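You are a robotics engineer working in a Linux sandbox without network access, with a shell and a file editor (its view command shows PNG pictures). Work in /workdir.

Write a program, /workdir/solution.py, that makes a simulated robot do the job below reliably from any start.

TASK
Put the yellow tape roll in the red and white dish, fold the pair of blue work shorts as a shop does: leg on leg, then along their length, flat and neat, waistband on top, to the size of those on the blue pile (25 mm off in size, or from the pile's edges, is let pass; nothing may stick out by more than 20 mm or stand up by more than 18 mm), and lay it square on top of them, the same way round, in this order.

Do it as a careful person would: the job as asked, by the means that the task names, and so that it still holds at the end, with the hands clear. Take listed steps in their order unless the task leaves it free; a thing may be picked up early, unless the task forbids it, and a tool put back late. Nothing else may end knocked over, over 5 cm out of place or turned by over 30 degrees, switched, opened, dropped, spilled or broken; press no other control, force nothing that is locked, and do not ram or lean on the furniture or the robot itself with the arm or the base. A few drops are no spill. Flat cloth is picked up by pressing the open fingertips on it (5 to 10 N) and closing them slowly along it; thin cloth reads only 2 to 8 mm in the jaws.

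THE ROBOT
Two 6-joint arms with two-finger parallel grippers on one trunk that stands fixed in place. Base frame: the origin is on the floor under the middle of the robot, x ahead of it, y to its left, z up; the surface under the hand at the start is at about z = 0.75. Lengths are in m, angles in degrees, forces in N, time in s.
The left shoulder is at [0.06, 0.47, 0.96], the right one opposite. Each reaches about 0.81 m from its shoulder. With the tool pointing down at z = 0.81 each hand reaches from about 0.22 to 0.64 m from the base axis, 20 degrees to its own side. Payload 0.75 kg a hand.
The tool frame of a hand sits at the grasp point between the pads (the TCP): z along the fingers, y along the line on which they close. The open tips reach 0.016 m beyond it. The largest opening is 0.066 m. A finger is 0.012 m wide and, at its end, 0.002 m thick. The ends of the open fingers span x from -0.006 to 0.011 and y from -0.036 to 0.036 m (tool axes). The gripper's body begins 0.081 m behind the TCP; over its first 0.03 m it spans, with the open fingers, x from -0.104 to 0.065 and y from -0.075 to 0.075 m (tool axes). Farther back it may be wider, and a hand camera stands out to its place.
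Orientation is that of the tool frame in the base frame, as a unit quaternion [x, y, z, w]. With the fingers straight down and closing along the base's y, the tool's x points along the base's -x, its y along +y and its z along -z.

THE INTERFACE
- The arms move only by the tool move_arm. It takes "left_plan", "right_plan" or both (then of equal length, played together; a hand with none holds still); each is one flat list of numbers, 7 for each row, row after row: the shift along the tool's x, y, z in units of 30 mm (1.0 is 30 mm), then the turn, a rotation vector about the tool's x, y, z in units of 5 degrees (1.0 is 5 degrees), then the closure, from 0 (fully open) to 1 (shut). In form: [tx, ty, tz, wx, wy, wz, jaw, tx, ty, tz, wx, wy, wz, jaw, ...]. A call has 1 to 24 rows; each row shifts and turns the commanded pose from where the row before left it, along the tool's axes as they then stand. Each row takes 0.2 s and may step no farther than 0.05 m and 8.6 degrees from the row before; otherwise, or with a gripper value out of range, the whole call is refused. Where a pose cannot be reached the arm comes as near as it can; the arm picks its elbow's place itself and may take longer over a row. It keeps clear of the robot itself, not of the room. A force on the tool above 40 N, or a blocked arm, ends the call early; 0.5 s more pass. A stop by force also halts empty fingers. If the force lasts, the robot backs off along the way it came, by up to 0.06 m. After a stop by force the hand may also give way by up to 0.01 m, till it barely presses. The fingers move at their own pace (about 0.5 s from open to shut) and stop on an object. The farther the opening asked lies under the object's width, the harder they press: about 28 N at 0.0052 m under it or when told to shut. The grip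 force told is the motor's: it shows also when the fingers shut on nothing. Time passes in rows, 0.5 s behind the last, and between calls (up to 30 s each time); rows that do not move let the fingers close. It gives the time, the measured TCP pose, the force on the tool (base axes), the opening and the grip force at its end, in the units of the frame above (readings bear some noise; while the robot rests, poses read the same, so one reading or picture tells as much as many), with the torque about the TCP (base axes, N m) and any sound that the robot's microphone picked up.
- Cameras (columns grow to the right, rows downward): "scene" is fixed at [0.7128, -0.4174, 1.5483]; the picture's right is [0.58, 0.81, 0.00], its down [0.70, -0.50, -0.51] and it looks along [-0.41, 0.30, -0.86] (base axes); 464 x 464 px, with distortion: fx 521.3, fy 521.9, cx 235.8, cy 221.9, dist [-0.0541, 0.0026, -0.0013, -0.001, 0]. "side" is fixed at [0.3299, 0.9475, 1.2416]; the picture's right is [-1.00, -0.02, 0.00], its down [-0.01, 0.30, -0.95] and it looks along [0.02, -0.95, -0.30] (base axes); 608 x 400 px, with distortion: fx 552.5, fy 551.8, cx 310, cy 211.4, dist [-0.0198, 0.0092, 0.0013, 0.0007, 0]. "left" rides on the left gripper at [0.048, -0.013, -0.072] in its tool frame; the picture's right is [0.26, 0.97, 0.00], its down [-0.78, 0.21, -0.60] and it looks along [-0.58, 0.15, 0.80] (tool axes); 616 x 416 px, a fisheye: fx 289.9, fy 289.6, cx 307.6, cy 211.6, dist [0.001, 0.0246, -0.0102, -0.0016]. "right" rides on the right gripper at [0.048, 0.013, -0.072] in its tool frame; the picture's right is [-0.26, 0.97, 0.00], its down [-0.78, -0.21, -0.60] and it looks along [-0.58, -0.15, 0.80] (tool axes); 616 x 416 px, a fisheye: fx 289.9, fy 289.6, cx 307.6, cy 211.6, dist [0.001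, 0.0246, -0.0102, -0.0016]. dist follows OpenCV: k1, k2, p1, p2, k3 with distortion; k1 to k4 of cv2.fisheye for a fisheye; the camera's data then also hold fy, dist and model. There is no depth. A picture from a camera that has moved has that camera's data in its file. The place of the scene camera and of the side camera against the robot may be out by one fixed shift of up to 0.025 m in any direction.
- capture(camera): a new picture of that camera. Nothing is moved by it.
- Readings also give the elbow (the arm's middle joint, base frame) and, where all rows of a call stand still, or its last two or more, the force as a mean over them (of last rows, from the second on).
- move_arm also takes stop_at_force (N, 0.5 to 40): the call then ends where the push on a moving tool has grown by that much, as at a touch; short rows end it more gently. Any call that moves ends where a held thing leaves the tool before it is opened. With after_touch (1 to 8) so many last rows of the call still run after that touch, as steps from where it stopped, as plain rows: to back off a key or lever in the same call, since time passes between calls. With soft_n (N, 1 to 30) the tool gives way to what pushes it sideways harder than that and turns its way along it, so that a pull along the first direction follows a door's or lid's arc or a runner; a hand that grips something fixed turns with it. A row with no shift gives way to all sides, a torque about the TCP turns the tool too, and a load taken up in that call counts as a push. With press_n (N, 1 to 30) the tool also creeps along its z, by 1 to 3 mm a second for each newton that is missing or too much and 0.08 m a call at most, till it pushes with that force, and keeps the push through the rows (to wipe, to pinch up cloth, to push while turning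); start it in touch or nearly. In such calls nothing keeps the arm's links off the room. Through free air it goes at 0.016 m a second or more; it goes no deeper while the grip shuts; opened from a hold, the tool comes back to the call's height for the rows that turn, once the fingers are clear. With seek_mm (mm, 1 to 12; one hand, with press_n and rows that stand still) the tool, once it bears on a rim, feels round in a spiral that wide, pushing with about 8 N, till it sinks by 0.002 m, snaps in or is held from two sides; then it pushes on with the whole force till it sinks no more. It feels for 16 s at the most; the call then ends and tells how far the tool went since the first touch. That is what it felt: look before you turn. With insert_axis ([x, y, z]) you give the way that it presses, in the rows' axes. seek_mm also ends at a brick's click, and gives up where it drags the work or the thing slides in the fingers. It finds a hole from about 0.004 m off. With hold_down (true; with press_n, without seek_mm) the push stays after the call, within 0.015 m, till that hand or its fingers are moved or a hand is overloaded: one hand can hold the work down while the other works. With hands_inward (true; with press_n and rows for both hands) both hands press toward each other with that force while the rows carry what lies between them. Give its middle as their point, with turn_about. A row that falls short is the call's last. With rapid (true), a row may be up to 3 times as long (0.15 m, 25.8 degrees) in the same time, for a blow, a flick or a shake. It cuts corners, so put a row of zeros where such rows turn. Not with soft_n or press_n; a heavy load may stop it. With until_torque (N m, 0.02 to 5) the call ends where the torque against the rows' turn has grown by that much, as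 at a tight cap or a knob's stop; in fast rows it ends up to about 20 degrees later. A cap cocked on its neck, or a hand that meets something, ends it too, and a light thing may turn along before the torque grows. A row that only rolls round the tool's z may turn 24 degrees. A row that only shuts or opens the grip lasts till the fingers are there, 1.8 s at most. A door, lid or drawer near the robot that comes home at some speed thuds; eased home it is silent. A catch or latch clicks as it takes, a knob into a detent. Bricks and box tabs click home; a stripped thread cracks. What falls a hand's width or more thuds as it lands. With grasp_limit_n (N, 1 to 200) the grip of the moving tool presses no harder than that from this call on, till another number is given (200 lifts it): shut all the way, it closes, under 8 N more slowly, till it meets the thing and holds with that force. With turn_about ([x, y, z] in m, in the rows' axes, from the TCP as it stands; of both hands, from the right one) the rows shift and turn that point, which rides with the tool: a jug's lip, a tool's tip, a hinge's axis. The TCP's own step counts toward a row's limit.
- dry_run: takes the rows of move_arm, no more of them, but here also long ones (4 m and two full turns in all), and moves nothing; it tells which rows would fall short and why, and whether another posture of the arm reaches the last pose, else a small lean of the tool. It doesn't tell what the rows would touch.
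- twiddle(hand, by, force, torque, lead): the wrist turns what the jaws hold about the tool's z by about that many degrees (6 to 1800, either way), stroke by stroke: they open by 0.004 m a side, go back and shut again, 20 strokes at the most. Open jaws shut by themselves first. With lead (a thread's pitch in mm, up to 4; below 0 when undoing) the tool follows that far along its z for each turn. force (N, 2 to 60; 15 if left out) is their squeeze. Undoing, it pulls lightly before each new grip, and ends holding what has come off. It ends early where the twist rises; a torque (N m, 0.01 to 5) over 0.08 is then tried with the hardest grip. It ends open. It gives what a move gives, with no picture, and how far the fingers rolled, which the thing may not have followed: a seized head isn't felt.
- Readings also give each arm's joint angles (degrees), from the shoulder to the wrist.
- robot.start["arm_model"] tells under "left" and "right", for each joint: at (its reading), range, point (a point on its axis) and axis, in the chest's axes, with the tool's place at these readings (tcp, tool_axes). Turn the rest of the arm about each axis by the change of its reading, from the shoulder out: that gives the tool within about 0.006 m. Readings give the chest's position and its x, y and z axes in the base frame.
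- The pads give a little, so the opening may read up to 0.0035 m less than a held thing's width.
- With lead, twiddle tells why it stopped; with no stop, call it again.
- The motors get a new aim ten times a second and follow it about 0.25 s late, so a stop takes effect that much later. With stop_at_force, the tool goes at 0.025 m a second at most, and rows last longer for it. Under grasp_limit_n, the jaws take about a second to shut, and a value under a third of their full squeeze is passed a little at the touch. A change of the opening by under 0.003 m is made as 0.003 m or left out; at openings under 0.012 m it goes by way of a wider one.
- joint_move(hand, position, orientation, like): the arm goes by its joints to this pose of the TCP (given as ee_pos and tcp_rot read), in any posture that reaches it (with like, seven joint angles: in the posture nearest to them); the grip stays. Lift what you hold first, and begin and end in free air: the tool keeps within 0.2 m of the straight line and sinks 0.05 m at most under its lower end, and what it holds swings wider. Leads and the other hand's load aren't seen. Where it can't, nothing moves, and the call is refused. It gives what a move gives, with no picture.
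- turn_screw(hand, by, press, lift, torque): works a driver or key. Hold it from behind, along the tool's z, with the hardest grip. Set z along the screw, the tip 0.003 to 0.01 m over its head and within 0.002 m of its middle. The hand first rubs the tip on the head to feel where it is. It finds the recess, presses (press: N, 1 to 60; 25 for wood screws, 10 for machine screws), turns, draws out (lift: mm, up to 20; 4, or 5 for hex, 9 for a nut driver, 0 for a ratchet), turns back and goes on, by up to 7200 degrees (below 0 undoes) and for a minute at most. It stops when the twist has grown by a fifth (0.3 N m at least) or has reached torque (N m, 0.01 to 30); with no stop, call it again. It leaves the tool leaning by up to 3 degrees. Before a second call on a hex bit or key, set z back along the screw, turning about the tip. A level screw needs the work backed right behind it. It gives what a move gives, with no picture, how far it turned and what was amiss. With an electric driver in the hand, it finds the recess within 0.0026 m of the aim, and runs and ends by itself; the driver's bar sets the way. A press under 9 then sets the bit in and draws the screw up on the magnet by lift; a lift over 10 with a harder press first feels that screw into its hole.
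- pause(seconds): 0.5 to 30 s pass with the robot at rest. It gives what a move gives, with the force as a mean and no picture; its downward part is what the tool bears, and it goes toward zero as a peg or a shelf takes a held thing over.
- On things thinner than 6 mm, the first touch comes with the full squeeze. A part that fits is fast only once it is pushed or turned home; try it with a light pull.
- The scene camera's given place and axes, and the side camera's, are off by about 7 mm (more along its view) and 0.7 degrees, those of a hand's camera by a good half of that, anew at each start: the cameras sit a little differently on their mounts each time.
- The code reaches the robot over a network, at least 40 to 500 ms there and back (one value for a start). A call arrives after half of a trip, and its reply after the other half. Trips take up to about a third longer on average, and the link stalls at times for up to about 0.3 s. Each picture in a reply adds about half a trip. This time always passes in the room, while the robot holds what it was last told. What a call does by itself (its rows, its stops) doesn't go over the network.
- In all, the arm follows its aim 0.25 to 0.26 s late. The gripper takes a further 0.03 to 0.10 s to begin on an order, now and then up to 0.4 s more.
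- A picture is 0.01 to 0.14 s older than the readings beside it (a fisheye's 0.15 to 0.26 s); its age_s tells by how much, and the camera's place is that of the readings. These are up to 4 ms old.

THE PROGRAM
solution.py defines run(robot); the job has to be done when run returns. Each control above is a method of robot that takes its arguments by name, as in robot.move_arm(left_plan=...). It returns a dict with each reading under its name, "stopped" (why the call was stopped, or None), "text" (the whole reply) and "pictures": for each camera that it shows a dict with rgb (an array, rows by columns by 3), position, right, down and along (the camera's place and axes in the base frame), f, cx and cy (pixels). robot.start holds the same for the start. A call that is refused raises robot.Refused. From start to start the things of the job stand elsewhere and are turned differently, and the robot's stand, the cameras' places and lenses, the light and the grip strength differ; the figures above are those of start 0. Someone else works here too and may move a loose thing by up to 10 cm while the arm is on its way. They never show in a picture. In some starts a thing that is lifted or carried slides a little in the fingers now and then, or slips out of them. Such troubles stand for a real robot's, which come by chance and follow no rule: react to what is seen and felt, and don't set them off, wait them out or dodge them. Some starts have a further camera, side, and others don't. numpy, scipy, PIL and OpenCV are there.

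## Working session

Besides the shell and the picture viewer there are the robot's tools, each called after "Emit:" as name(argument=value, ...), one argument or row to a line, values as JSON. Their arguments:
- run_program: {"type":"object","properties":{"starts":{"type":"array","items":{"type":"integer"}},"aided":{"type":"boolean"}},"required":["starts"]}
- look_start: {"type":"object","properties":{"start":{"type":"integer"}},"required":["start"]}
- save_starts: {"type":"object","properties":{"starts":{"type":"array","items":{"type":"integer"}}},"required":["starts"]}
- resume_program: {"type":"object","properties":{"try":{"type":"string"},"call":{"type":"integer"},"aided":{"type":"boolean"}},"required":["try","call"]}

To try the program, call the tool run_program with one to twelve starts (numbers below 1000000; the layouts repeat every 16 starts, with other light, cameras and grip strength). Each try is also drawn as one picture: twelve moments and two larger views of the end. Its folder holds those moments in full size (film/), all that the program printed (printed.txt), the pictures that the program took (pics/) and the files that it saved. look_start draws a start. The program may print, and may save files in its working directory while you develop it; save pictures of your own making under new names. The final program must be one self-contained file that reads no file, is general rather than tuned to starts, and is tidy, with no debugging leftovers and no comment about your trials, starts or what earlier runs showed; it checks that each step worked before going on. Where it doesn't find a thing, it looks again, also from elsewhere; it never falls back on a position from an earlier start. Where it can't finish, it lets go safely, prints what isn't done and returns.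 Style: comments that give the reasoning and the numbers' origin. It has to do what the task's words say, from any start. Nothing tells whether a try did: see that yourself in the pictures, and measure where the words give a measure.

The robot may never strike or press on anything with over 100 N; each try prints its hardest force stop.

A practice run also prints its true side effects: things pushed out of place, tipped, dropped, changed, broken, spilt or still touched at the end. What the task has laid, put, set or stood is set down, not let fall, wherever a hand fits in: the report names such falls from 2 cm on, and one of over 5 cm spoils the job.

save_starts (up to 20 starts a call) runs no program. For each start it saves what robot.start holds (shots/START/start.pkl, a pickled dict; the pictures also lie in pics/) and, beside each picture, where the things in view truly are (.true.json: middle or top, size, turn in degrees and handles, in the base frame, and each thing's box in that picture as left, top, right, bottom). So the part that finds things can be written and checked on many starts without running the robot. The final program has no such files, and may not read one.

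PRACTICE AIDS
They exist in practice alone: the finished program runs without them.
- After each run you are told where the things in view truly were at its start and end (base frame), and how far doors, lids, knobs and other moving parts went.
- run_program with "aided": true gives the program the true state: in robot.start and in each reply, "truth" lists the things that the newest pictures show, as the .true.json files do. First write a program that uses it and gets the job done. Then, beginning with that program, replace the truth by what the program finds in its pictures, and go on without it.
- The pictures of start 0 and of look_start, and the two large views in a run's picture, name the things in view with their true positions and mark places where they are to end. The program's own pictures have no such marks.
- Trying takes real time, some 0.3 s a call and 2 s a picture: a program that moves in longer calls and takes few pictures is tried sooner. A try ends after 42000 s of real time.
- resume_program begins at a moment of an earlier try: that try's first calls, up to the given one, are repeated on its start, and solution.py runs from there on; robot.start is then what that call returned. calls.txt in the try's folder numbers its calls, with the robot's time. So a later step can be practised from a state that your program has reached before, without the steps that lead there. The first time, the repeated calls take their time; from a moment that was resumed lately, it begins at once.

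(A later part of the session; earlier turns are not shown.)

```bash
cd /workdir; sed -n '38,175p' runs/027_start78/dbg.txt | sed 's/corners.*//' | grep -v "stroke_outward\|settle" | cut -c1-150 | sed -n '1,110p'
```

```text
 26 t=28.8(92) survey:695 move L n=8 p=[0.404 0.224 1.096] d=[ 4  4 -4] F=[-11   8  -9] w=0.0660 g=0  
 26 t=28.8(92) survey:695 move R n=8 p=[ 0.404 -0.221  1.095] d=[ 4 -1 -5] F=[-10 -10  -8] w=0.0660 g=0  
 27 cap left survey:697 
 28 cap right survey:697 
    fit SHORTS guess [ 0.261 -0.025] 6.0 -> [0.227 0.009] -0.3 seen 1.43 left w=[-1.4  4.   1. ] dp=[ 0. -0. -2.]
    fit SHORTS guess [0.26 0.04] 0.0 -> [0.246 0.025] -2.4 seen 1.56 right w=[ 6.9  2.4 -2.1] dp=[ 0.  0. -3.]
    fit SHORTS guess [0.237 0.017] -1.3 -> [0.229 0.014] -0.4 seen 1.89 left w=[-1.2  3.8  1. ] dp=[ 1.  2. -2.] right w=[ 6.6  3.6 -0.3] dp=[-1. -2. 
 29 cap scene survey:705 
    fit SHORTS guess [0.229 0.014] -0.4 -> [0.229 0.015] -0.5 seen 1.59 scene w=[-0.4  0.1 -0.6] dp=[  3. -14.  -2.]
 30 t=32.2(104) approach:664 move L n=8 p=[0.286 0.251 0.789] d=[ 6 -2  5] F=[ 2 -2  5] w=0.0528 g=0  
 32 t=33.9(113) touch:655 move L n=1 p=[0.279 0.255 0.768] d=[-1  2  0] F=[-1  2  9] w=0.0528 g=0  
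 33 t=35.3(140) touch:658 grip L n=4 p=[0.279 0.255 0.768] d=[-1  2  0] F=[1 2 9] w=0.0528 g=0 press_n=4 
 34 t=38.0(214) draw_hem_in:855 move L n=10 p=[0.325 0.042 0.768] d=[0 7 0] F=[-7 13  8] w=0.0528 g=0 press_n=4 
 35 t=39.2(268) draw_hem_in:856 move L n=3 p=[0.325 0.04  0.863] d=[ 0  5 -5] F=[ 0  3 -5] w=0.0528 g=0  
 36 t=42.7(284) find_corner:841 move L n=14 p=[0.663 0.224 0.876] d=[-7 -4 -1] F=[-15   4   3] w=0.0660 g=0  
 37 cap left find_corner:842 
    fit WAIST_CORNER guess [0.674 0.218] 9.6 -> [0.679 0.214] 6.1 seen 0.19 left w=[-2.4  2.9  0.9] dp=[-0.  0. -0.]
 38 t=44.0(290) take_waist:876 move L n=2 p=[0.662 0.224 0.81 ] d=[ 3 -1  8] F=[4 0 2] w=0.0660 g=0  
 40 t=45.6(295) touch:655 move L n=1 p=[0.657 0.224 0.787] d=[-1  0  0] F=[4 0 2] w=0.0660 g=0  
 41 t=47.1(300) touch:658 grip L n=4 p=[0.656 0.224 0.78 ] d=[-2  0 -6] F=[-18   8  14] w=0.0656 g=0 press_n=3 insert_axis=[-0.    0.79  0.62] 
 42 t=48.5(304) touch:658 grip L n=4 p=[0.656 0.224 0.78 ] d=[-2  0  0] F=[-4  2  7] w=0.0648 g=0 press_n=3 insert_axis=[-0.    0.79  0.62] 
 43 t=50.4(329) take_waist:879 move L n=6 p=[0.664 0.18  0.783] d=[ 0  9 -4] F=[-13   7   8] w=0.0660 g=0 press_n=3 insert_axis=[-0.    0.79  0.62] 
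 44 t=52.0(389) take_waist:883 move L n=1 p=[0.652 0.187 0.783] d=[-2 -4  0] F=[14 -5 -3] w=0.0028 g=23  
 45 t=52.8(430) take_waist:884 shut L n=1 p=[0.652 0.187 0.783] d=[-2 -4  0] F=[15 -5 -3] w=0.0028 g=23 grasp_limit_n=24 
 46 t=53.7(479) lift:675 move L n=1 p=[0.65  0.187 0.81 ] d=[-2  0 -3] F=[ 5 -2 -6] w=0.0028 g=23  
 47 t=56.1(613) find_corner:841 move R n=9 p=[0.276 0.08  0.864] d=[ 2 -4 -4] F=[ -9 -22  -2] w=0.0660 g=0  
 48 cap right find_corner:842 
    fit HEM_CORNER guess [0.235 0.098] 37.6 -> [0.235 0.093] 41.5 seen 0.12 right w=[ 6.5  2.6 -0.9] dp=[ 0.  0. -0.]
 49 t=57.8(694) approach:664 move R n=4 p=[0.273 0.09  0.788] d=[-1  0  4] F=[2 5 3] w=0.0460 g=0  
 50 t=58.9(734) touch:655 move R n=2 p=[0.274 0.089 0.767] d=[ 0 -1 -1] F=[-4 -8  7] w=0.0460 g=0  
 51 t=60.3(797) touch:658 grip R n=4 p=[0.274 0.091 0.767] d=[ 0  1 -1] F=[ 2  7 10] w=0.0456 g=0 press_n=7 
 52 t=66.8(1150) pinch:671 shut R n=2 p=[0.277 0.091 0.767] d=[3 1 0] F=[-1 -2 10] w=0.0052 g=6 press_n=7 
 53 t=67.6(1197) pinch:672 shut R n=1 p=[0.277 0.091 0.767] d=[3 1 0] F=[ 0 -3 10] w=0.0052 g=6 grasp_limit_n=24 
 54 t=68.8(1264) lift:675 move R n=3 p=[0.279 0.093 0.796] d=[ 2  1 -1] F=[ 4 13 -4] w=0.0044 g=3  
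 55 t=69.7(1306) draw_round:922 move R n=2 p=[0.28  0.095 0.822] d=[  1   2 -38] F=[-2 -7  0] w=0.0044 g=5  SHORT right row 1 (row 1: joint 2 at its e
 56 t=70.8(1350) draw_round:922 move R n=2 p=[0.278 0.09  0.851] d=[-1 -3 -9] F=[ -4 -12  -3] w=0.0044 g=4  
 57 t=75.5(1484) draw_round:933 move L n=20 p=[0.285 0.381 0.877] d=[ 5 -7 16] F=[ 8 -7 -5] w=0.0028 g=24  
 57 t=75.5(1484) draw_round:933 move R n=20 p=[ 0.135 -0.028  1.018] d=[ 1  2 -5] F=[ 3 17  2] w=0.0020 g=23  
 58 cap scene draw_round:935 
    fit LOWER_HALF guess [ 0.131 -0.071] 54.5 -> [ 0.132 -0.068] 50.6 seen 0.68 scene w=[-0.4  0.1 -0.6] dp=[  3. -14.  -2.]
 59 t=80.1(1636) lay_flap:949 move L n=19 p=[0.554 0.182 0.789] d=[-3  5 -1] F=[-7  4  3] w=0.0028 g=23  
 59 t=80.1(1636) lay_flap:949 move R n=19 p=[ 0.36  -0.207  0.79 ] d=[-3  5  0] F=[1 3 4] w=0.0020 g=23  
 60 t=81.2(1674) lay_flap:952 grip L n=1 p=[0.555 0.182 0.788] d=[-1  2 -2] F=[-17  11   1] w=0.0256 g=0  
 60 t=81.2(1674) lay_flap:952 grip R n=1 p=[ 0.36  -0.209  0.788] d=[-1  0 -2] F=[2 3 3] w=0.0456 g=0  
 61 t=82.8(1718) lay_flap:954 move L n=5 p=[0.592 0.153 0.851] d=[ -1   5 -13] F=[-1  2 -7] w=0.0256 g=0  
 61 t=82.8(1718) lay_flap:954 move R n=5 p=[ 0.362 -0.217  0.853] d=[-1 -4 -7] F=[-2 -1 -6] w=0.0456 g=0  
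== lay_flap
 62 cap left released 
 63 t=86.9(1736) approach:664 move L n=16 p=[0.415 0.101 0.799] d=[ 3 -1 12] F=[ 3 -2  3] w=0.0396 g=0  
 63 t=86.9(1736) approach:664 move R n=16 p=[ 0.293 -0.131  0.793] d=[4 1 6] F=[2 2 4] w=0.0396 g=0  
 65 t=88.6(1791) touch:655 move L n=1 p=[0.412 0.102 0.772] d=[ 0 -1  1] F=[ 3 -3  5] w=0.0396 g=0  
 65 t=88.6(1791) touch:655 move R n=1 p=[ 0.288 -0.133  0.771] d=[0 0 0] F=[1 0 6] w=0.0396 g=0  
 66 t=90.0(1842) touch:658 grip L n=4 p=[0.412 0.102 0.771] d=[ 0 -1  0] F=[ 0 -1  8] w=0.0396 g=0 press_n=2 
 66 t=90.0(1842) touch:658 grip R n=4 p=[ 0.288 -0.132  0.77 ] d=[ 0  0 -1] F=[1 0 8] w=0.0396 g=0 press_n=2 
 73 t=99.8(2143) fold_leg_on_leg:992 move L n=14 p=[0.381 0.557 1.132] d=[ 1 -3  2] F=[-2 -1 -7] w=0.0656 g=0  
 74 t=101.6(2207) approach:664 move R n=6 p=[ 0.355 -0.033  0.788] d=[ 1 -2  1] F=[-4 -8  2] w=0.0396 g=0  
 75 t=102.5(2233) touch:655 move R n=1 p=[ 0.354 -0.032  0.771] d=[ 1 -1  0] F=[ -8 -14   5] w=0.0396 g=0  
 76 t=103.9(2277) touch:658 grip R n=4 p=[ 0.355 -0.03   0.77 ] d=[ 2  1 -1] F=[-5 -8  7] w=0.0392 g=0 press_n=2 
 83 t=111.1(2516) find_pile:716 move L n=1 p=[0.38  0.56  1.137] d=[0 0 7] F=[2 0 0] w=0.0656 g=0  
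 84 cap left find_pile:717 
    fit PILE guess [0.334 0.66 ] 12.0 -> [0.336 0.68 ] 5.5 seen 0.89 left w=[-4.6  2.1  0.9] dp=[-0. -0. -0.]
 85 t=113.8(2572) find_strip:975 move L n=8 p=[0.387 0.197 1.049] d=[ 3  6 -1] F=[-9  8 -6] w=0.0656 g=0  
 85 t=113.8(2572) find_strip:975 move R n=8 p=[ 0.361 -0.204  1.055] d=[ 3 -1  5] F=[7 6 1] w=0.0656 g=0  
 86 cap left find_strip:977 
 87 cap right find_strip:977 
 88 cap scene find_strip:977 
    fit STRIP guess [ 0.132 -0.068] 50.6 -> [ 0.137 -0.071] 50.8 seen 1.41 left w=[-1.   3.1  1.7] dp=[0. 5. 5.] right w=[ 5.9  3.5 -1.6] dp=[-1. -4. 
 89 t=116.9(2663) approach:664 move L n=8 p=[0.298 0.067 0.791] d=[ 3 -1  4] F=[ 3 -3  4] w=0.0656 g=0  
 89 t=116.9(2663) approach:664 move R n=8 p=[ 0.462 -0.067  0.79 ] d=[-1  1  3] F=[-5 -4  2] w=0.0656 g=0  
 91 t=118.6(2712) touch:655 move L n=1 p=[0.295 0.066 0.775] d=[ 1 -1  4] F=[-1  3 12] w=0.0656 g=0  
 91 t=118.6(2712) touch:655 move R n=1 p=[ 0.463 -0.066  0.774] d=[0 2 3] F=[-3 -2  3] w=0.0656 g=0  
 92 t=120.0(2774) touch:658 grip L n=4 p=[0.295 0.066 0.775] d=[ 1 -1  4] F=[ 0  4 12] w=0.0652 g=0 press_n=8 
 92 t=120.0(2774) touch:658 grip R n=4 p=[ 0.464 -0.065  0.766] d=[ 2  3 -5] F=[ 6  5 11] w=0.0660 g=1 press_n=8 
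 93 t=121.5(2851) touch:658 grip L n=4 p=[0.295 0.066 0.775] d=[ 1 -1  0] F=[-1  2 13] w=0.0652 g=0 press_n=8 
 93 t=121.5(2851) touch:658 grip R n=4 p=[ 0.464 -0.065  0.766] d=[2 3 0] F=[ 3  1 11] w=0.0660 g=1 press_n=8 
 94 t=128.5(3302) pinch:671 shut L n=3 p=[0.294 0.063 0.774] d=[-1 -4 -2] F=[-4  5 12] w=0.0064 g=7 press_n=8 
 94 t=128.5(3302) pinch:671 shut R n=3 p=[ 0.464 -0.064  0.765] d=[ 1  4 -1] F=[-4 -5 11] w=0.0040 g=3 press_n=8 
 95 t=129.3(3361) pinch:672 shut L n=1 p=[0.294 0.063 0.774] d=[-1 -4  0] F=[-3  5 12] w=0.0064 g=7 grasp_limit_n=24 
 95 t=129.3(3361) pinch:672 shut R n=1 p=[ 0.464 -0.064  0.765] d=[1 4 0] F=[-5 -5 10] w=0.0040 g=3 grasp_limit_n=24 
 96 t=131.1(3449) lift:675 move L n=3 p=[0.295 0.064 0.801] d=[ 1  1 -2] F=[ 0  3 -8] w=0.0048 g=4  
 96 t=131.1(3449) lift:675 move R n=3 p=[ 0.465 -0.06   0.794] d=[ 1  4 -2] F=[-3 -4 -5] w=0.0020 g=22  
 99 t=133.9(3524) touch:655 move L n=2 p=[0.295 0.067 0.774] d=[ 0 -1  3] F=[ 0 -2  8] w=0.0048 g=4  
 99 t=133.9(3524) touch:655 move R n=2 p=[ 0.463 -0.069  0.77 ] d=[ 0 -1 -1] F=[9 9 0] w=0.0020 g=23  
100 t=135.4(3565) touch:658 grip L n=4 p=[0.296 0.066 0.774] d=[ 1 -2  3] F=[-2  0 12] w=0.0048 g=3 press_n=8 
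100 t=135.4(3565) touch:658 grip R n=4 p=[ 0.464 -0.068  0.766] d=[ 2  0 -5] F=[1 1 4] w=0.0020 g=23 press_n=8 
101 t=136.8(3609) touch:658 grip L n=4 p=[0.296 0.066 0.774] d=[ 1 -2  0] F=[-1 -1 12] w=0.0048 g=4 press_n=8 
101 t=136.8(3609) touch:658 grip R n=4 p=[ 0.465 -0.067  0.765] d=[ 3  2 -2] F=[-7 -7 12] w=0.0020 g=23 press_n=8 
102 t=138.6(3661) pinch_fold:1031 grip L n=3 p=[0.301 0.07  0.775] d=[6 2 1] F=[ 2  7 12] w=0.0648 g=0 press_n=8 
102 t=138.6(3661) pinch_fold:1031 grip R n=3 p=[ 0.466 -0.064  0.765] d=[4 4 1] F=[-1 -2 10] w=0.0648 g=0 press_n=8 
103 t=140.3(3706) approach:664 move L n=5 p=[0.299 0.066 0.797] d=[ 4 -2 10] F=[ 2 -2  5] w=0.0660 g=0  
103 t=140.3(3706) approach:664 move R n=5 p=[ 0.467 -0.065  0.798] d=[ 5  3 11] F=[5 4 3] w=0.0656 g=0  
106 t=143.0(3780) touch:655 move L n=2 p=[0.296 0.066 0.775] d=[ 1 -2  4] F=[-1  2 11] w=0.0656 g=0  
106 t=143.0(3780) touch:655 move R n=2 p=[ 0.462 -0.069  0.765] d=[-1 -1 -6] F=[11  9 16] w=0.0660 g=1  
107 t=144.4(3836) touch:658 grip L n=4 p=[0.296 0.065 0.775] d=[ 1 -3  4] F=[-3  4 15] w=0.0656 g=0 press_n=10 
107 t=144.4(3836) touch:658 grip R n=4 p=[ 0.462 -0.069  0.765] d=[-1 -1 -6] F=[11 10 13] w=0.0660 g=1 press_n=10 
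108 t=151.3(4112) pinch:671 shut L n=3 p=[0.295 0.063 0.774] d=[ 0 -5 -1] F=[-4  3 14] w=0.0064 g=7 press_n=10 
108 t=151.3(4112) pinch:671 shut R n=3 p=[ 0.461 -0.069  0.765] d=[-1 -1  0] F=[-5 -6 11] w=0.0052 g=4 press_n=10 
109 t=152.1(4146) pinch:672 shut L n=1 p=[0.295 0.063 0.774] d=[ 0 -5  0] F=[-4  2 14] w=0.0064 g=7 grasp_limit_n=24 
109 t=152.1(4146) pinch:672 shut R n=1 p=[ 0.461 -0.069  0.765] d=[-1 -1  0] F=[-6 -6 12] w=0.0052 g=4 grasp_limit_n=24 
110 t=153.4(4192) lift:675 move L n=3 p=[0.297 0.062 0.802] d=[ 2 -1 -1] F=[ 0  3 -7] w=0.0048 g=4  
110 t=153.4(4192) lift:675 move R n=3 p=[ 0.46  -0.069  0.797] d=[-2  0  2] F=[-2 -2 -7] w=0.0020 g=22  
113 t=156.0(4308) touch:655 move L n=1 p=[0.294 0.066 0.774] d=[-1 -2  3] F=[ 0 -4  9] w=0.0048 g=4  
113 t=156.0(4308) touch:655 move R n=1 p=[ 0.464 -0.067  0.773] d=[2 1 1] F=[4 3 3] w=0.0020 g=23  
114 t=157.4(4369) touch:658 grip L n=4 p=[0.295 0.065 0.774] d=[ 0 -2  2] F=[-4  4 15] w=0.0048 g=3 press_n=10 
```

```bash
cd /workdir; wc -l src/*.py; cat src/a_base.py; cat src/c_arms.py
```

```text
  175 src/a_base.py
  277 src/b_vision.py
  222 src/c_arms.py
  133 src/d_tape.py
  248 src/e_fold.py
   99 src/f_pile.py
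   33 src/g_run.py
 1187 total
"""Put the tape roll in the dish, fold the shorts and lay them on the pile.

Lengths are in m and angles in degrees; headings count from the base's x toward its y.
"""
import re

import cv2
import numpy as np
from scipy.optimize import least_squares
from scipy.spatial.transform import Rotation

HANDS = ('left', 'right')
SHOULDER = {'left': np.array([0.06, 0.47, 0.96]), 'right': np.array([0.06, -0.47, 0.96])}
TABLE = 0.75
OPEN = 0.066         # largest opening
TIP = 0.016          # the fingertips reach this far beyond the TCP
WRIST = 0.2          # from the wrist's axis to the TCP
REACH = 0.582        # shoulder to wrist; the links add up to 0.606, the rest keeps the elbow bent
UP = np.array([0.0, 0.0, 1.0])


class Failed(Exception):
    """A step did not work, even when it was tried again."""


# ---------------------------------------------------------------- geometry

def unit(heading):
    return np.array([np.cos(np.radians(heading)), np.sin(np.radians(heading))])


def heading_of(vector):
    return np.degrees(np.arctan2(vector[1], vector[0]))


def wrap(angle):
    return (angle + 180) % 360 - 180


def turned(points, angle):
    c, s = unit(angle)
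    return np.asarray(points, float) @ np.array([[c, s], [-s, c]])


def xyz(xy, z=0.0):
    return np.array([xy[0], xy[1], z])


def rotation(vector):
    return Rotation.from_rotvec(vector).as_matrix()


def leaning(lean, toward):
    """The rotation that swings downward fingers by `lean` toward a heading."""
    return rotation(xyz(unit(toward - 90)) * np.radians(lean))


def tool(yaw, lean=0.0, toward=None):
    """Fingers down, the camera looking toward `yaw` and the jaws closing across that heading."""
    down = rotation(UP * np.radians(yaw)) @ np.diag([-1.0, 1.0, -1.0])
    return leaning(lean, yaw if toward is None else toward) @ down


def in_reach(hand, position, axes, reach=REACH):
    return np.linalg.norm(position - WRIST * axes[:, 2] - SHOULDER[hand]) <= reach


def reaching(hand, position, axes, toward=None, reach=REACH):
    """The pose with the fingers leaning, away from the shoulder if not told, just as far as the reach needs."""
    position = np.array(position, float)
    toward = heading_of(position - SHOULDER[hand]) if toward is None else toward
    for lean in range(65):
        leant = leaning(lean, toward) @ axes
        if in_reach(hand, position, leant, reach):
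            break
    return position, leant


def tips_at(point, axes, side=0.0):
    """The pose that puts the fingertips on a point; their middle lies 3 mm along the tool's x."""
    return point - axes @ [0.003, side, TIP], axes


def raised(pose, height):
    return pose[0] + height * UP, pose[1]


def trailing(axis, step, length):
    """The heading of a cloth's axis after its front was drawn by a step: it swings into line like a trailer."""
    way = heading_of(step)
    lag = np.tan(np.radians(wrap(way - axis)) / 2) * np.exp(-np.linalg.norm(step) / length)
    return way - 2 * np.degrees(np.arctan(lag))


class Frame:
    """A place and a heading on the table."""

    def __init__(self, origin, angle):
        self.origin = np.array(origin[:2], float)
        self.angle = float(angle)

    def to_base(self, points):
        return self.origin + turned(points, self.angle)

    def to_own(self, points):
        return turned(np.asarray(points, float) - self.origin, -self.angle)

    def at(self, u, v, z):
        return xyz(self.to_base([u, v]), z)


class Shape:
    """An outline, counter-clockwise in its own frame, and the heights of its bottom and top."""

    def __init__(self, corners, bottom, top):
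        self.corners = np.array(corners, float)
        self.heights = (bottom, top)
        sides = np.diff(self.corners, axis=0)
        self.lengths = np.linalg.norm(sides, axis=1)
        self.along = sides / self.lengths[:, None]
        self.normals = turned(self.along, -90)

    def nearest(self, points, normals):
        """For each edge point: the nearest side that faces its way, and the distance to it."""
        offsets = points[:, None] - self.corners[:-1]
        run = np.clip((offsets * self.along).sum(2), 0, self.lengths)
        distance = np.linalg.norm(offsets - run[..., None] * self.along, axis=2)
        distance[normals @ self.normals.T < 0.6] = 1.0
        return distance.argmin(1), distance.min(1)

    def coverage(self, points, within=0.012):
        """The length of outline that has edge points near it."""
        marks = np.concatenate([start + np.arange(0.005, length, 0.01)[:, None] * along
                                for start, length, along in zip(self.corners, self.lengths, self.along)])
        if not len(points):
            return 0.0
        return 0.01 * np.sum(np.linalg.norm(marks[:, None] - points, axis=2).min(1) < within)


# ---------------------------------------------------------------- the things' shapes
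# The outlines were traced in the hand cameras' pictures. In the shorts' frame u runs from the
# middle of the hem to the waistband and v to the left of that.

LENGTH = 0.48
HEM = 0.317          # half width at the hem
WAIST = 0.194        # half width at the waistband
SIDE = np.array([(0, HEM), (0.168, 0.299), (0.188, 0.283), (0.215, 0.283), (0.28, 0.268),
                 (0.34, 0.247), (0.40, 0.217), (0.44, 0.195), (LENGTH, WAIST)])
INSEAM = np.array([(0.188, 0), (0.181, 0.010), (0.165, 0.018), (0, 0.036)])
RIGHT_HALF = np.vstack([INSEAM, SIDE, [(LENGTH, 0)]]) * [1, -1]
SHORTS = Shape(np.vstack([RIGHT_HALF, RIGHT_HALF[-2::-1] * [1, -1]]), 0.752, 0.754)
LOWER_HALF = Shape(np.vstack([[(0, -0.1)], SIDE * [1, -1], [(LENGTH, -0.08)]]), 0.752, 0.754)
STRIP = Shape(np.vstack([RIGHT_HALF, RIGHT_HALF[:1]]), 0.752, 0.758)
# The two corners that are picked up, each with its origin in the corner.
HEM_CORNER = Shape([(0.07, -0.0075), (0, 0), (0, -0.05)], 0.752, 0.754)
WAIST_CORNER = Shape([(0, -0.08), (0, 0), (-0.04, 0.001), (-0.08, 0.023), (-0.14, 0.053)], 0.752, 0.758)
# Folded, the origin is where the two folds meet; u runs to the waistband, the notch is at -v.
FOLDED = np.array([(0, 0), (0, -0.285), (0.034, -0.299), (0.202, -0.317), (0.202, -0.215),
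                   (0.238, -0.195), (0.278, -0.194), (0.278, 0), (0, 0)])
PILE_TOP = 0.782
PILE = Shape([(0.006, -0.004), (-0.006, -0.274), (0.005, -0.286), (0.04, -0.297), (0.175, -0.306),
              (0.197, -0.286), (0.197, -0.212), (0.22, -0.201), (0.267, -0.196), (0.272, -0.003),
              (0.006, -0.004)], 0.754, 0.778)
PILE_CORNER = Shape([(0.16, -0.006), (0.006, -0.006), (0.003, -0.12)], 0.754, 0.78)
HEAP = Shape(FOLDED, 0.756, 0.8)   # the pile with the new pair on it
# The sides that stay on the table while the folded pair is drawn by its corner.
TRAILING_SIDES = Shape(np.vstack([[(0, -0.2)], FOLDED[1:-2], [(0.278, -0.05)]]), 0.753, 0.762)

TAPE_RADII = (0.017, 0.031)
TAPE_HEIGHT = 0.019
DISH_RADIUS = 0.06
DISH_RIM = 0.785
DISH_FLOOR = 0.758


# ---------------------------------------------------------------- the arms

STICKING = np.radians(0.9)   # friction keeps the shoulder this far behind its aim
STICKING_TORQUE = 2.4        # N m, which is what that much lag presses with
CLOTH_GRIP = 24              # N; asked for by force, since thin cloth leaves the jaws no way to go


def turn_between(start, end):
    """The rotation vector, in the first tool's axes, that leads to the second."""
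    return Rotation.from_matrix(start.T @ end).as_rotvec()


def upper_arm_angle(hand, position, axes):
    wrist = position - WRIST * axes[:, 2] - SHOULDER[hand]
    distance = np.linalg.norm(wrist)
    return np.degrees(np.arcsin(wrist[2] / distance) + np.arccos(min(distance / 0.606, 1)))


def shoulder_lag(hand, position):
    """How far the TCP would rise if the shoulder rose by its lag."""
    offset = position - SHOULDER[hand]
    return STICKING * np.cross(xyz(unit(heading_of(offset) - 90)), offset)


class Arms:
    """Takes the hands to poses (position, axes) and takes pictures.

    A hand truly stands turned by several degrees from its reading, enough to lift one open finger
    8 mm off the table. Fits to the shorts measure that twist; all poses given here allow for it.
    """

    def __init__(self, robot):
        self.robot = robot
        self.reading = robot.start
        self.aim = {hand: self.told(hand) for hand in HANDS}
        self.lead = dict.fromkeys(HANDS, 0.0)   # how many shoulder lags the command lies above the aim
        self.opening = dict.fromkeys(HANDS, OPEN)
        self.twists = {hand: [(SHOULDER[hand], np.zeros(3), np.radians([4.0, 4.0, 4.0]))] for hand in HANDS}
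        self.mounts = {hand: [] for hand in HANDS}
        self.scene_error = (np.zeros(6), np.r_[np.radians([0.8] * 3), [0.015] * 3])
        for hand in HANDS:
            if hand in robot.start['pictures']:
                self.hand_view(hand, robot.start['pictures'][hand])

    def told(self, hand):
        return (np.array(self.reading[hand + '_ee_pos']),
                Rotation.from_quat(self.reading[hand + '_tcp_rot']).as_matrix())

    def twist(self, hand, position):
        """The twist expected at a place and its doubt; it drifts by some 4 degrees a metre."""
        weights = np.array([1 / (doubt ** 2 + np.radians(4 * np.linalg.norm(position - place)) ** 2)
                            for place, _, doubt in self.twists[hand]])
        twist = (weights * [twist for _, twist, _ in self.twists[hand]]).sum(0) / weights.sum(0)
        return twist, np.hypot(weights.max(0) ** -0.5, np.radians(0.5))

    def pose(self, hand):
        position, axes = self.told(hand)
        return position, rotation(self.twist(hand, position)[0]) @ axes

    def place(self, hand):
        return self.told(hand)[0]

    def width(self, hand):
        return self.reading[hand + '_gripper_width']

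    def holds(self, hand, least=0.0008):
        """Free fingers read under 0.3 N, and fingers shut on nothing no width."""
        return self.width(hand) > least and self.reading[hand + '_grip_force'] > 0.8

    def hand_view(self, hand, picture):
        pose, mounts = self.told(hand), self.mounts[hand]
        twist, doubt = self.twist(hand, pose[0])
        view = View(hand, picture, np.r_[twist, 0, 0, 0], np.r_[doubt, [0.003] * 3], pose, self.width(hand))
        if self.width(hand) > 0.06 and len(mounts) < 3:
            mount = mount_error(view, pose, self.width(hand))
            mounts.extend([] if mount is None else [mount])
        if mounts:
            view.told += pose[1] @ np.median(mounts, 0)
        return view

    def look(self, camera):
        picture = self.robot.capture(camera=camera)['pictures'][camera]
        return self.hand_view(camera, picture) if camera in HANDS else View(camera, picture, *self.scene_error)

    def learn(self, view):
        """Keep what a fit has shown about a camera."""
        if view.camera in HANDS:
            self.twists[view.camera].append((view.pivot, view.error[:3], view.doubt[:3]))
        else:
            self.scene_error = (view.error, np.hypot(view.doubt, np.r_[np.radians([0.1] * 3), [0.001] * 3]))

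    def correct_aim(self, hand, share, turn_share=0.0):
        """Count the next rows from a share of the way to where the hand is, to make up for what it lacks."""
        (position, axes), (told, told_axes) = self.aim[hand], self.told(hand)
        self.aim[hand] = (position + share * (told - position),
                          axes @ rotation(turn_share * turn_between(axes, told_axes)))

    def send(self, rows, **options):
        """Play the rows. If a stop or a row out of reach ends that early, give that row's index."""
        for first in range(0, len(next(iter(rows.values()))), 24):
            plans = {hand + '_plan': np.ravel(own[first:first + 24]).tolist() for hand, own in rows.items()}
            self.reading = self.robot.move_arm(**plans, **options)
            ending = self.reading['stopped'] or next((text for name, text in self.reading.items() if 'out of reach' in name), '')
            for hand in rows:
                if ending:
                    self.aim[hand] = self.told(hand)
                if self.reading['stopped']:   # the robot counts on from where it stopped
                    self.lead[hand] = 0.0
                elif 'press_n' in options:    # its command has crept on under the surface
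                    self.correct_aim(hand, UP)
                    lever = np.linalg.norm((self.place(hand) - SHOULDER[hand])[:2])
                    self.lead[hand] = -1 - options['press_n'] * lever / STICKING_TORQUE
            if ending:
                row = re.search(r'row (\d+)', ending)
                return first + (int(row.group(1)) - 1 if row else 0)
        return None

    def step_to(self, hand, position, axes, pressing):
        """Move the aim to a pose; give the shift, the turn and the axes that the command starts from."""
        axes = rotation(-self.twist(hand, position)[0]) @ axes
        start, start_axes = self.aim[hand]
        shift = position - start
        if pressing:
            shift[2] = 0
        else:
            rise = upper_arm_angle(hand, position, axes) - upper_arm_angle(hand, start, start_axes)
            lead = np.clip(np.clip(self.lead[hand], -1, 1) + rise / 0.4, -1, 1)
            shift += lead * shoulder_lag(hand, position) - self.lead[hand] * shoulder_lag(hand, start)
            self.lead[hand] = lead
        self.aim[hand] = (position, axes)
        return shift, turn_between(start_axes, axes), start_axes

    def by_way_of(self, stage):
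        """The stage, after one halfway to it if a wrist would swing out of reach in between."""
        halfway = {hand: ((self.aim[hand][0] + position) / 2, axes @ rotation(turn_between(axes, self.aim[hand][1]) / 2))
                   for hand, (position, axes) in stage.items()}
        if all(in_reach(hand, *pose, REACH + 0.008) for hand, pose in halfway.items()):
            return [stage]
        return [{hand: reaching(hand, *pose) for hand, pose in halfway.items()}, stage]

    def rows_to(self, stage, speed, pressing):
        steps = {hand: self.step_to(hand, *pose, pressing) for hand, pose in stage.items()}
        # A row takes 0.2 s and may turn by 8.6 degrees; its units are 30 mm and 5 degrees.
        count = int(np.ceil(max(max(np.linalg.norm(shift) / (0.2 * speed), np.degrees(np.linalg.norm(turn)) / 8.4, 1)
                                for shift, turn, _ in steps.values())))
        return [{hand: [*shift / count @ axes @ rotation(turn * row / count) / 0.03,
                        *np.degrees(turn) / count / 5, 1 - self.opening[hand] / OPEN]
                 for hand, (shift, turn, axes) in steps.items()} for row in range(count)]

    def move(self, ways, speed=0.24, openings=None, touching=False, **options):
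        """Take hands through their lists of poses, in step. It ends early at a force, or if a grip is lost."""
        self.opening.update(openings or {})
        pressing = 'press_n' in options
        stages = [{hand: way[min(index, len(way) - 1)] for hand, way in ways.items()}
                  for index in range(max(map(len, ways.values())))]
        for attempt in range(1, 5):
            rows = [(index, row) for index, stage in enumerate(stages) for part in self.by_way_of(stage)
                    for row in self.rows_to(part, speed, pressing)]
            last = self.send({hand: [row[hand] for _, row in rows] for hand in ways}, **options)
            if last is None:
                break
            stopped = self.reading['stopped']
            if stopped and not ('held thing' in stopped and all(self.holds(hand) for hand in ways if not self.opening[hand])):
                return
            if last == len(rows) - 1:
                return
            stages = stages[rows[last + 1][0]:]
            if not stopped and len(stages) > 1:   # a pose on the way may lean farther
                stages[0] = {hand: reaching(hand, *pose, reach=REACH - 0.01 * attempt) for hand, pose in stages[0].items()}
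        if not (touching or pressing):
            for hand in ways:
                self.correct_aim(hand, 0.6, 0.15)

    def settle(self, poses, within=0.004):
        """Make up for what the hands still lack of these poses."""
        for _ in range(2):
            off = [hand for hand in poses if np.linalg.norm(self.place(hand) - poses[hand][0]) > within]
            if not off:
                return
            for hand in off:
                self.correct_aim(hand, 1.0)
            self.move({hand: [poses[hand]] for hand in off})

    def grip(self, openings, rows=1, **options):
        """Change the openings in so many even steps, with the hands at rest."""
        plans = {hand: [[0] * 6 + [1 - step / OPEN] for step in np.linspace(self.opening[hand], opening, rows + 1)[1:]]
                 for hand, opening in openings.items()}
        self.opening.update(openings)
        return self.send(plans, **options)

    def shut(self, hands, rows=1, **options):
        """Shut the fingers; a call can end before they are there."""
        for _ in range(3):
            if self.grip(dict.fromkeys(hands, 0.0), rows, **options) is None and max(map(self.width, hands)) < 0.02:
                return
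            rows = 1

    def touch(self, poses, force, **options):
        """Come straight down on these poses and creep on till the fingertips bear with that force."""
        self.settle({hand: raised(pose, 0.016) for hand, pose in poses.items()}, 0.005)
        self.move({hand: [pose] for hand, pose in poses.items()}, speed=0.12, touching=True)
        for _ in range(5):
            before = {hand: self.place(hand)[2] for hand in poses}
            self.grip({hand: self.opening[hand] for hand in poses}, 4, press_n=force, **options)
            # A joint that sticks in mid-air stands still too, so the height has to be right as well.
            if all(before[hand] - 0.004 < self.place(hand)[2] < poses[hand][0][2] + 0.009 for hand in poses):
                return

    def approach(self, poses, opening):
        self.move({hand: [raised(pose, 0.06), raised(pose, 0.016)] for hand, pose in poses.items()},
                  openings=dict.fromkeys(poses, opening))

    def pinch(self, poses, opening, force, rows):
        """Gather flat cloth into a ridge under each of these poses."""
        self.approach(poses, opening)
        self.touch(poses, force)
        self.shut(poses, rows, press_n=force)
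        self.shut(poses, grasp_limit_n=CLOTH_GRIP)

    def lift(self, hands, height):
        self.move({hand: [reaching(hand, *raised(self.pose(hand), height))] for hand in hands}, speed=0.16)
```

```bash
cd /workdir; cat src/d_tape.py
```

```text
# ---------------------------------------------------------------- looking round

PILE_VIEW = (np.array([0.38, 0.56, 1.13]), tool(-90))


def level_view(view):
    """Fit the spread shorts in one view, which tells the camera's tilt; give their frame and the length seen."""
    anywhere = Frame((0.26, 0), 0)   # in front of the robot, the hem nearer than the waistband
    doubt = view.doubt
    found = fit_shape([view], SHORTS, search_shape([view], SHORTS, anywhere, 0.2, 24), slack=(0.15, 20), first=0.06)
    view.doubt = doubt   # the same edges are to be fitted once more
    return found


def survey(arms, left, right):
    """Find the spread shorts from both sides, and by them each camera's error."""
    for scale in np.array([(1, 1, 1), (1, 0.7, 1), (1, 0.5, 1)]):
        arms.move({'left': [(left * scale, tool(-90))], 'right': [(right * scale, tool(90))]},
                  openings=dict.fromkeys(HANDS, OPEN))
        views = [arms.look(hand) for hand in HANDS]
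        # Hands twisted against each other see the shorts 0.1 m apart, too far for one fit to begin with.
        (one, other), seen = zip(*map(level_view, views))
        if min(seen) > 0.8:   # a third of the outline
            break
    else:
        raise Failed('the shorts are not to be seen lying spread out')
    shorts, _ = fit_shape(views, SHORTS, Frame((one.origin + other.origin) / 2, (one.angle + other.angle) / 2), first=0.05)
    scene = arms.look('scene')
    if fit_shape([scene], SHORTS, shorts, slack=(0.001, 0.1))[1] > 0.6:
        views.append(scene)
    for view in views:
        arms.learn(view)
    return shorts


def find_pile(arms):
    """The pile stands beside the shorts, where only the left hand gets."""
    for aside in ((0, 0, 0), (0.08, 0, 0), (0, -0.12, 0)):
        arms.move({'left': [(PILE_VIEW[0] + aside, PILE_VIEW[1])]}, openings={'left': OPEN})
        views = [arms.look('left')]
        pile, seen = fit_shape(views, PILE, search_shape(views, PILE, Frame((0.28, 0.66), 0), 0.15, 24))
        if seen > 0.45:
            return pile
    raise Failed('the pile is not to be seen')


# ---------------------------------------------------------------- the tape roll

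TAPE_GRIP = TABLE + 0.006
TAPE_OPENING = 0.042   # puts one finger in the middle of the hole


def over(place, height):
    """The right hand's pose with its fingertips at that height, astride the far wall of a roll there.

    The roll is only 4 mm narrower than the open jaws, so it is taken by its wall. The jaws close
    along x, which keeps them off the shorts beside it.
    """
    point = xyz(np.add(place, (np.mean(TAPE_RADII), 0)), height)
    return tips_at(point, reaching('right', point + TIP * UP, tool(90))[1])


def locate(arms, finder, name, near, reach):
    """Look for a thing from here, then with the fixed camera, then from higher up and from aside."""
    place = finder(arms.look('right'), near, reach)
    if place is None:
        place = finder(arms.look('scene'), near, reach)
    for aside in ((0, -0.04), (-0.06, -0.1), (0.08, 0.04)):
        if place is None:
            spot = np.maximum(np.add(near, aside), (0.27, -0.52))
            arms.move({'right': [raised(arms.pose('right'), 0.02), over(spot, 0.97)]})
            place = finder(arms.look('right'), near, max(reach, 0.25))
    if place is None:
        raise Failed(f'the {name} is not to be seen')
    return place


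def holds_tape(arms):
    return 0.008 < arms.width('right') < 0.02   # the wall is 14 mm thick


def pick_tape(arms, tape):
    """Come down on the roll, looking again each time, since it may be moved meanwhile."""
    hover = TABLE + 0.05
    for height in (hover + 0.05, hover, hover, hover, hover):
        arms.move({'right': [over(tape, height)]}, openings={'right': TAPE_OPENING})
        tape = locate(arms, find_tape, 'tape roll', tape, 0.13)
        if np.linalg.norm(over(tape, hover)[0] - arms.place('right')) < 0.016:
            break
    arms.move({'right': [over(tape, TABLE + 0.032)]})
    arms.settle({'right': over(tape, TABLE + 0.032)}, 0.003)
    grasp = over(tape, TAPE_GRIP)
    arms.move({'right': [grasp]}, touching=True, stop_at_force=15)
    if arms.place('right')[2] > grasp[0][2] + 0.009:   # a finger has come down on the roll
        return False
    arms.shut(['right'])
    return holds_tape(arms)


def set_tape_down(arms, dish):
    """Carry the roll just over the dish's rim and set it on the dish's floor."""
    under_tips = arms.place('right')[2] - TIP - TABLE
    height = DISH_RIM + 0.013 + under_tips
    arms.move({'right': [raised(arms.pose('right'), DISH_RIM + 0.013 - TABLE)]}, speed=0.12)
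    for _ in range(4):
        if not holds_tape(arms):
            return
        arms.move({'right': [over(dish, height)]}, speed=0.15)
        dish = locate(arms, find_dish, 'dish', dish, 0.13)
        if np.linalg.norm(over(dish, height)[0] - arms.place('right')) < 0.025:
            break
    floor = DISH_FLOOR + under_tips
    arms.move({'right': [over(dish, height), over(dish, floor + 0.013)]}, speed=0.12)
    arms.move({'right': [over(dish, floor - 0.002)]}, touching=True, stop_at_force=10)
    arms.grip({'right': 0.026})   # any wider, and the outer finger would push the dish


def put_tape_in_dish(arms):
    middle = np.array([0.42, -0.38])   # of the free part of the table to the right of the shorts
    arms.move({'right': [over(middle - (0.02, 0.04), 1.0)]})
    tape = locate(arms, find_tape, 'tape roll', middle, 0.3)
    dish = locate(arms, find_dish, 'dish', middle, 0.3)
    for _ in range(5):
        if pick_tape(arms, tape):
            set_tape_down(arms, dish)
        arms.move({'right': [raised(arms.pose('right'), 0.06), over(dish + (0.04, -0.03), 0.96)]},
                  openings={'right': max(arms.opening['right'], 0.026)})
        dish = locate(arms, find_dish, 'dish', dish, 0.15)
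        tape = locate(arms, find_tape, 'tape roll', dish, 0.35)
        if np.linalg.norm(tape - dish) < DISH_RADIUS - TAPE_RADII[1]:
            return
    raise Failed('the tape roll did not get into the dish')
```

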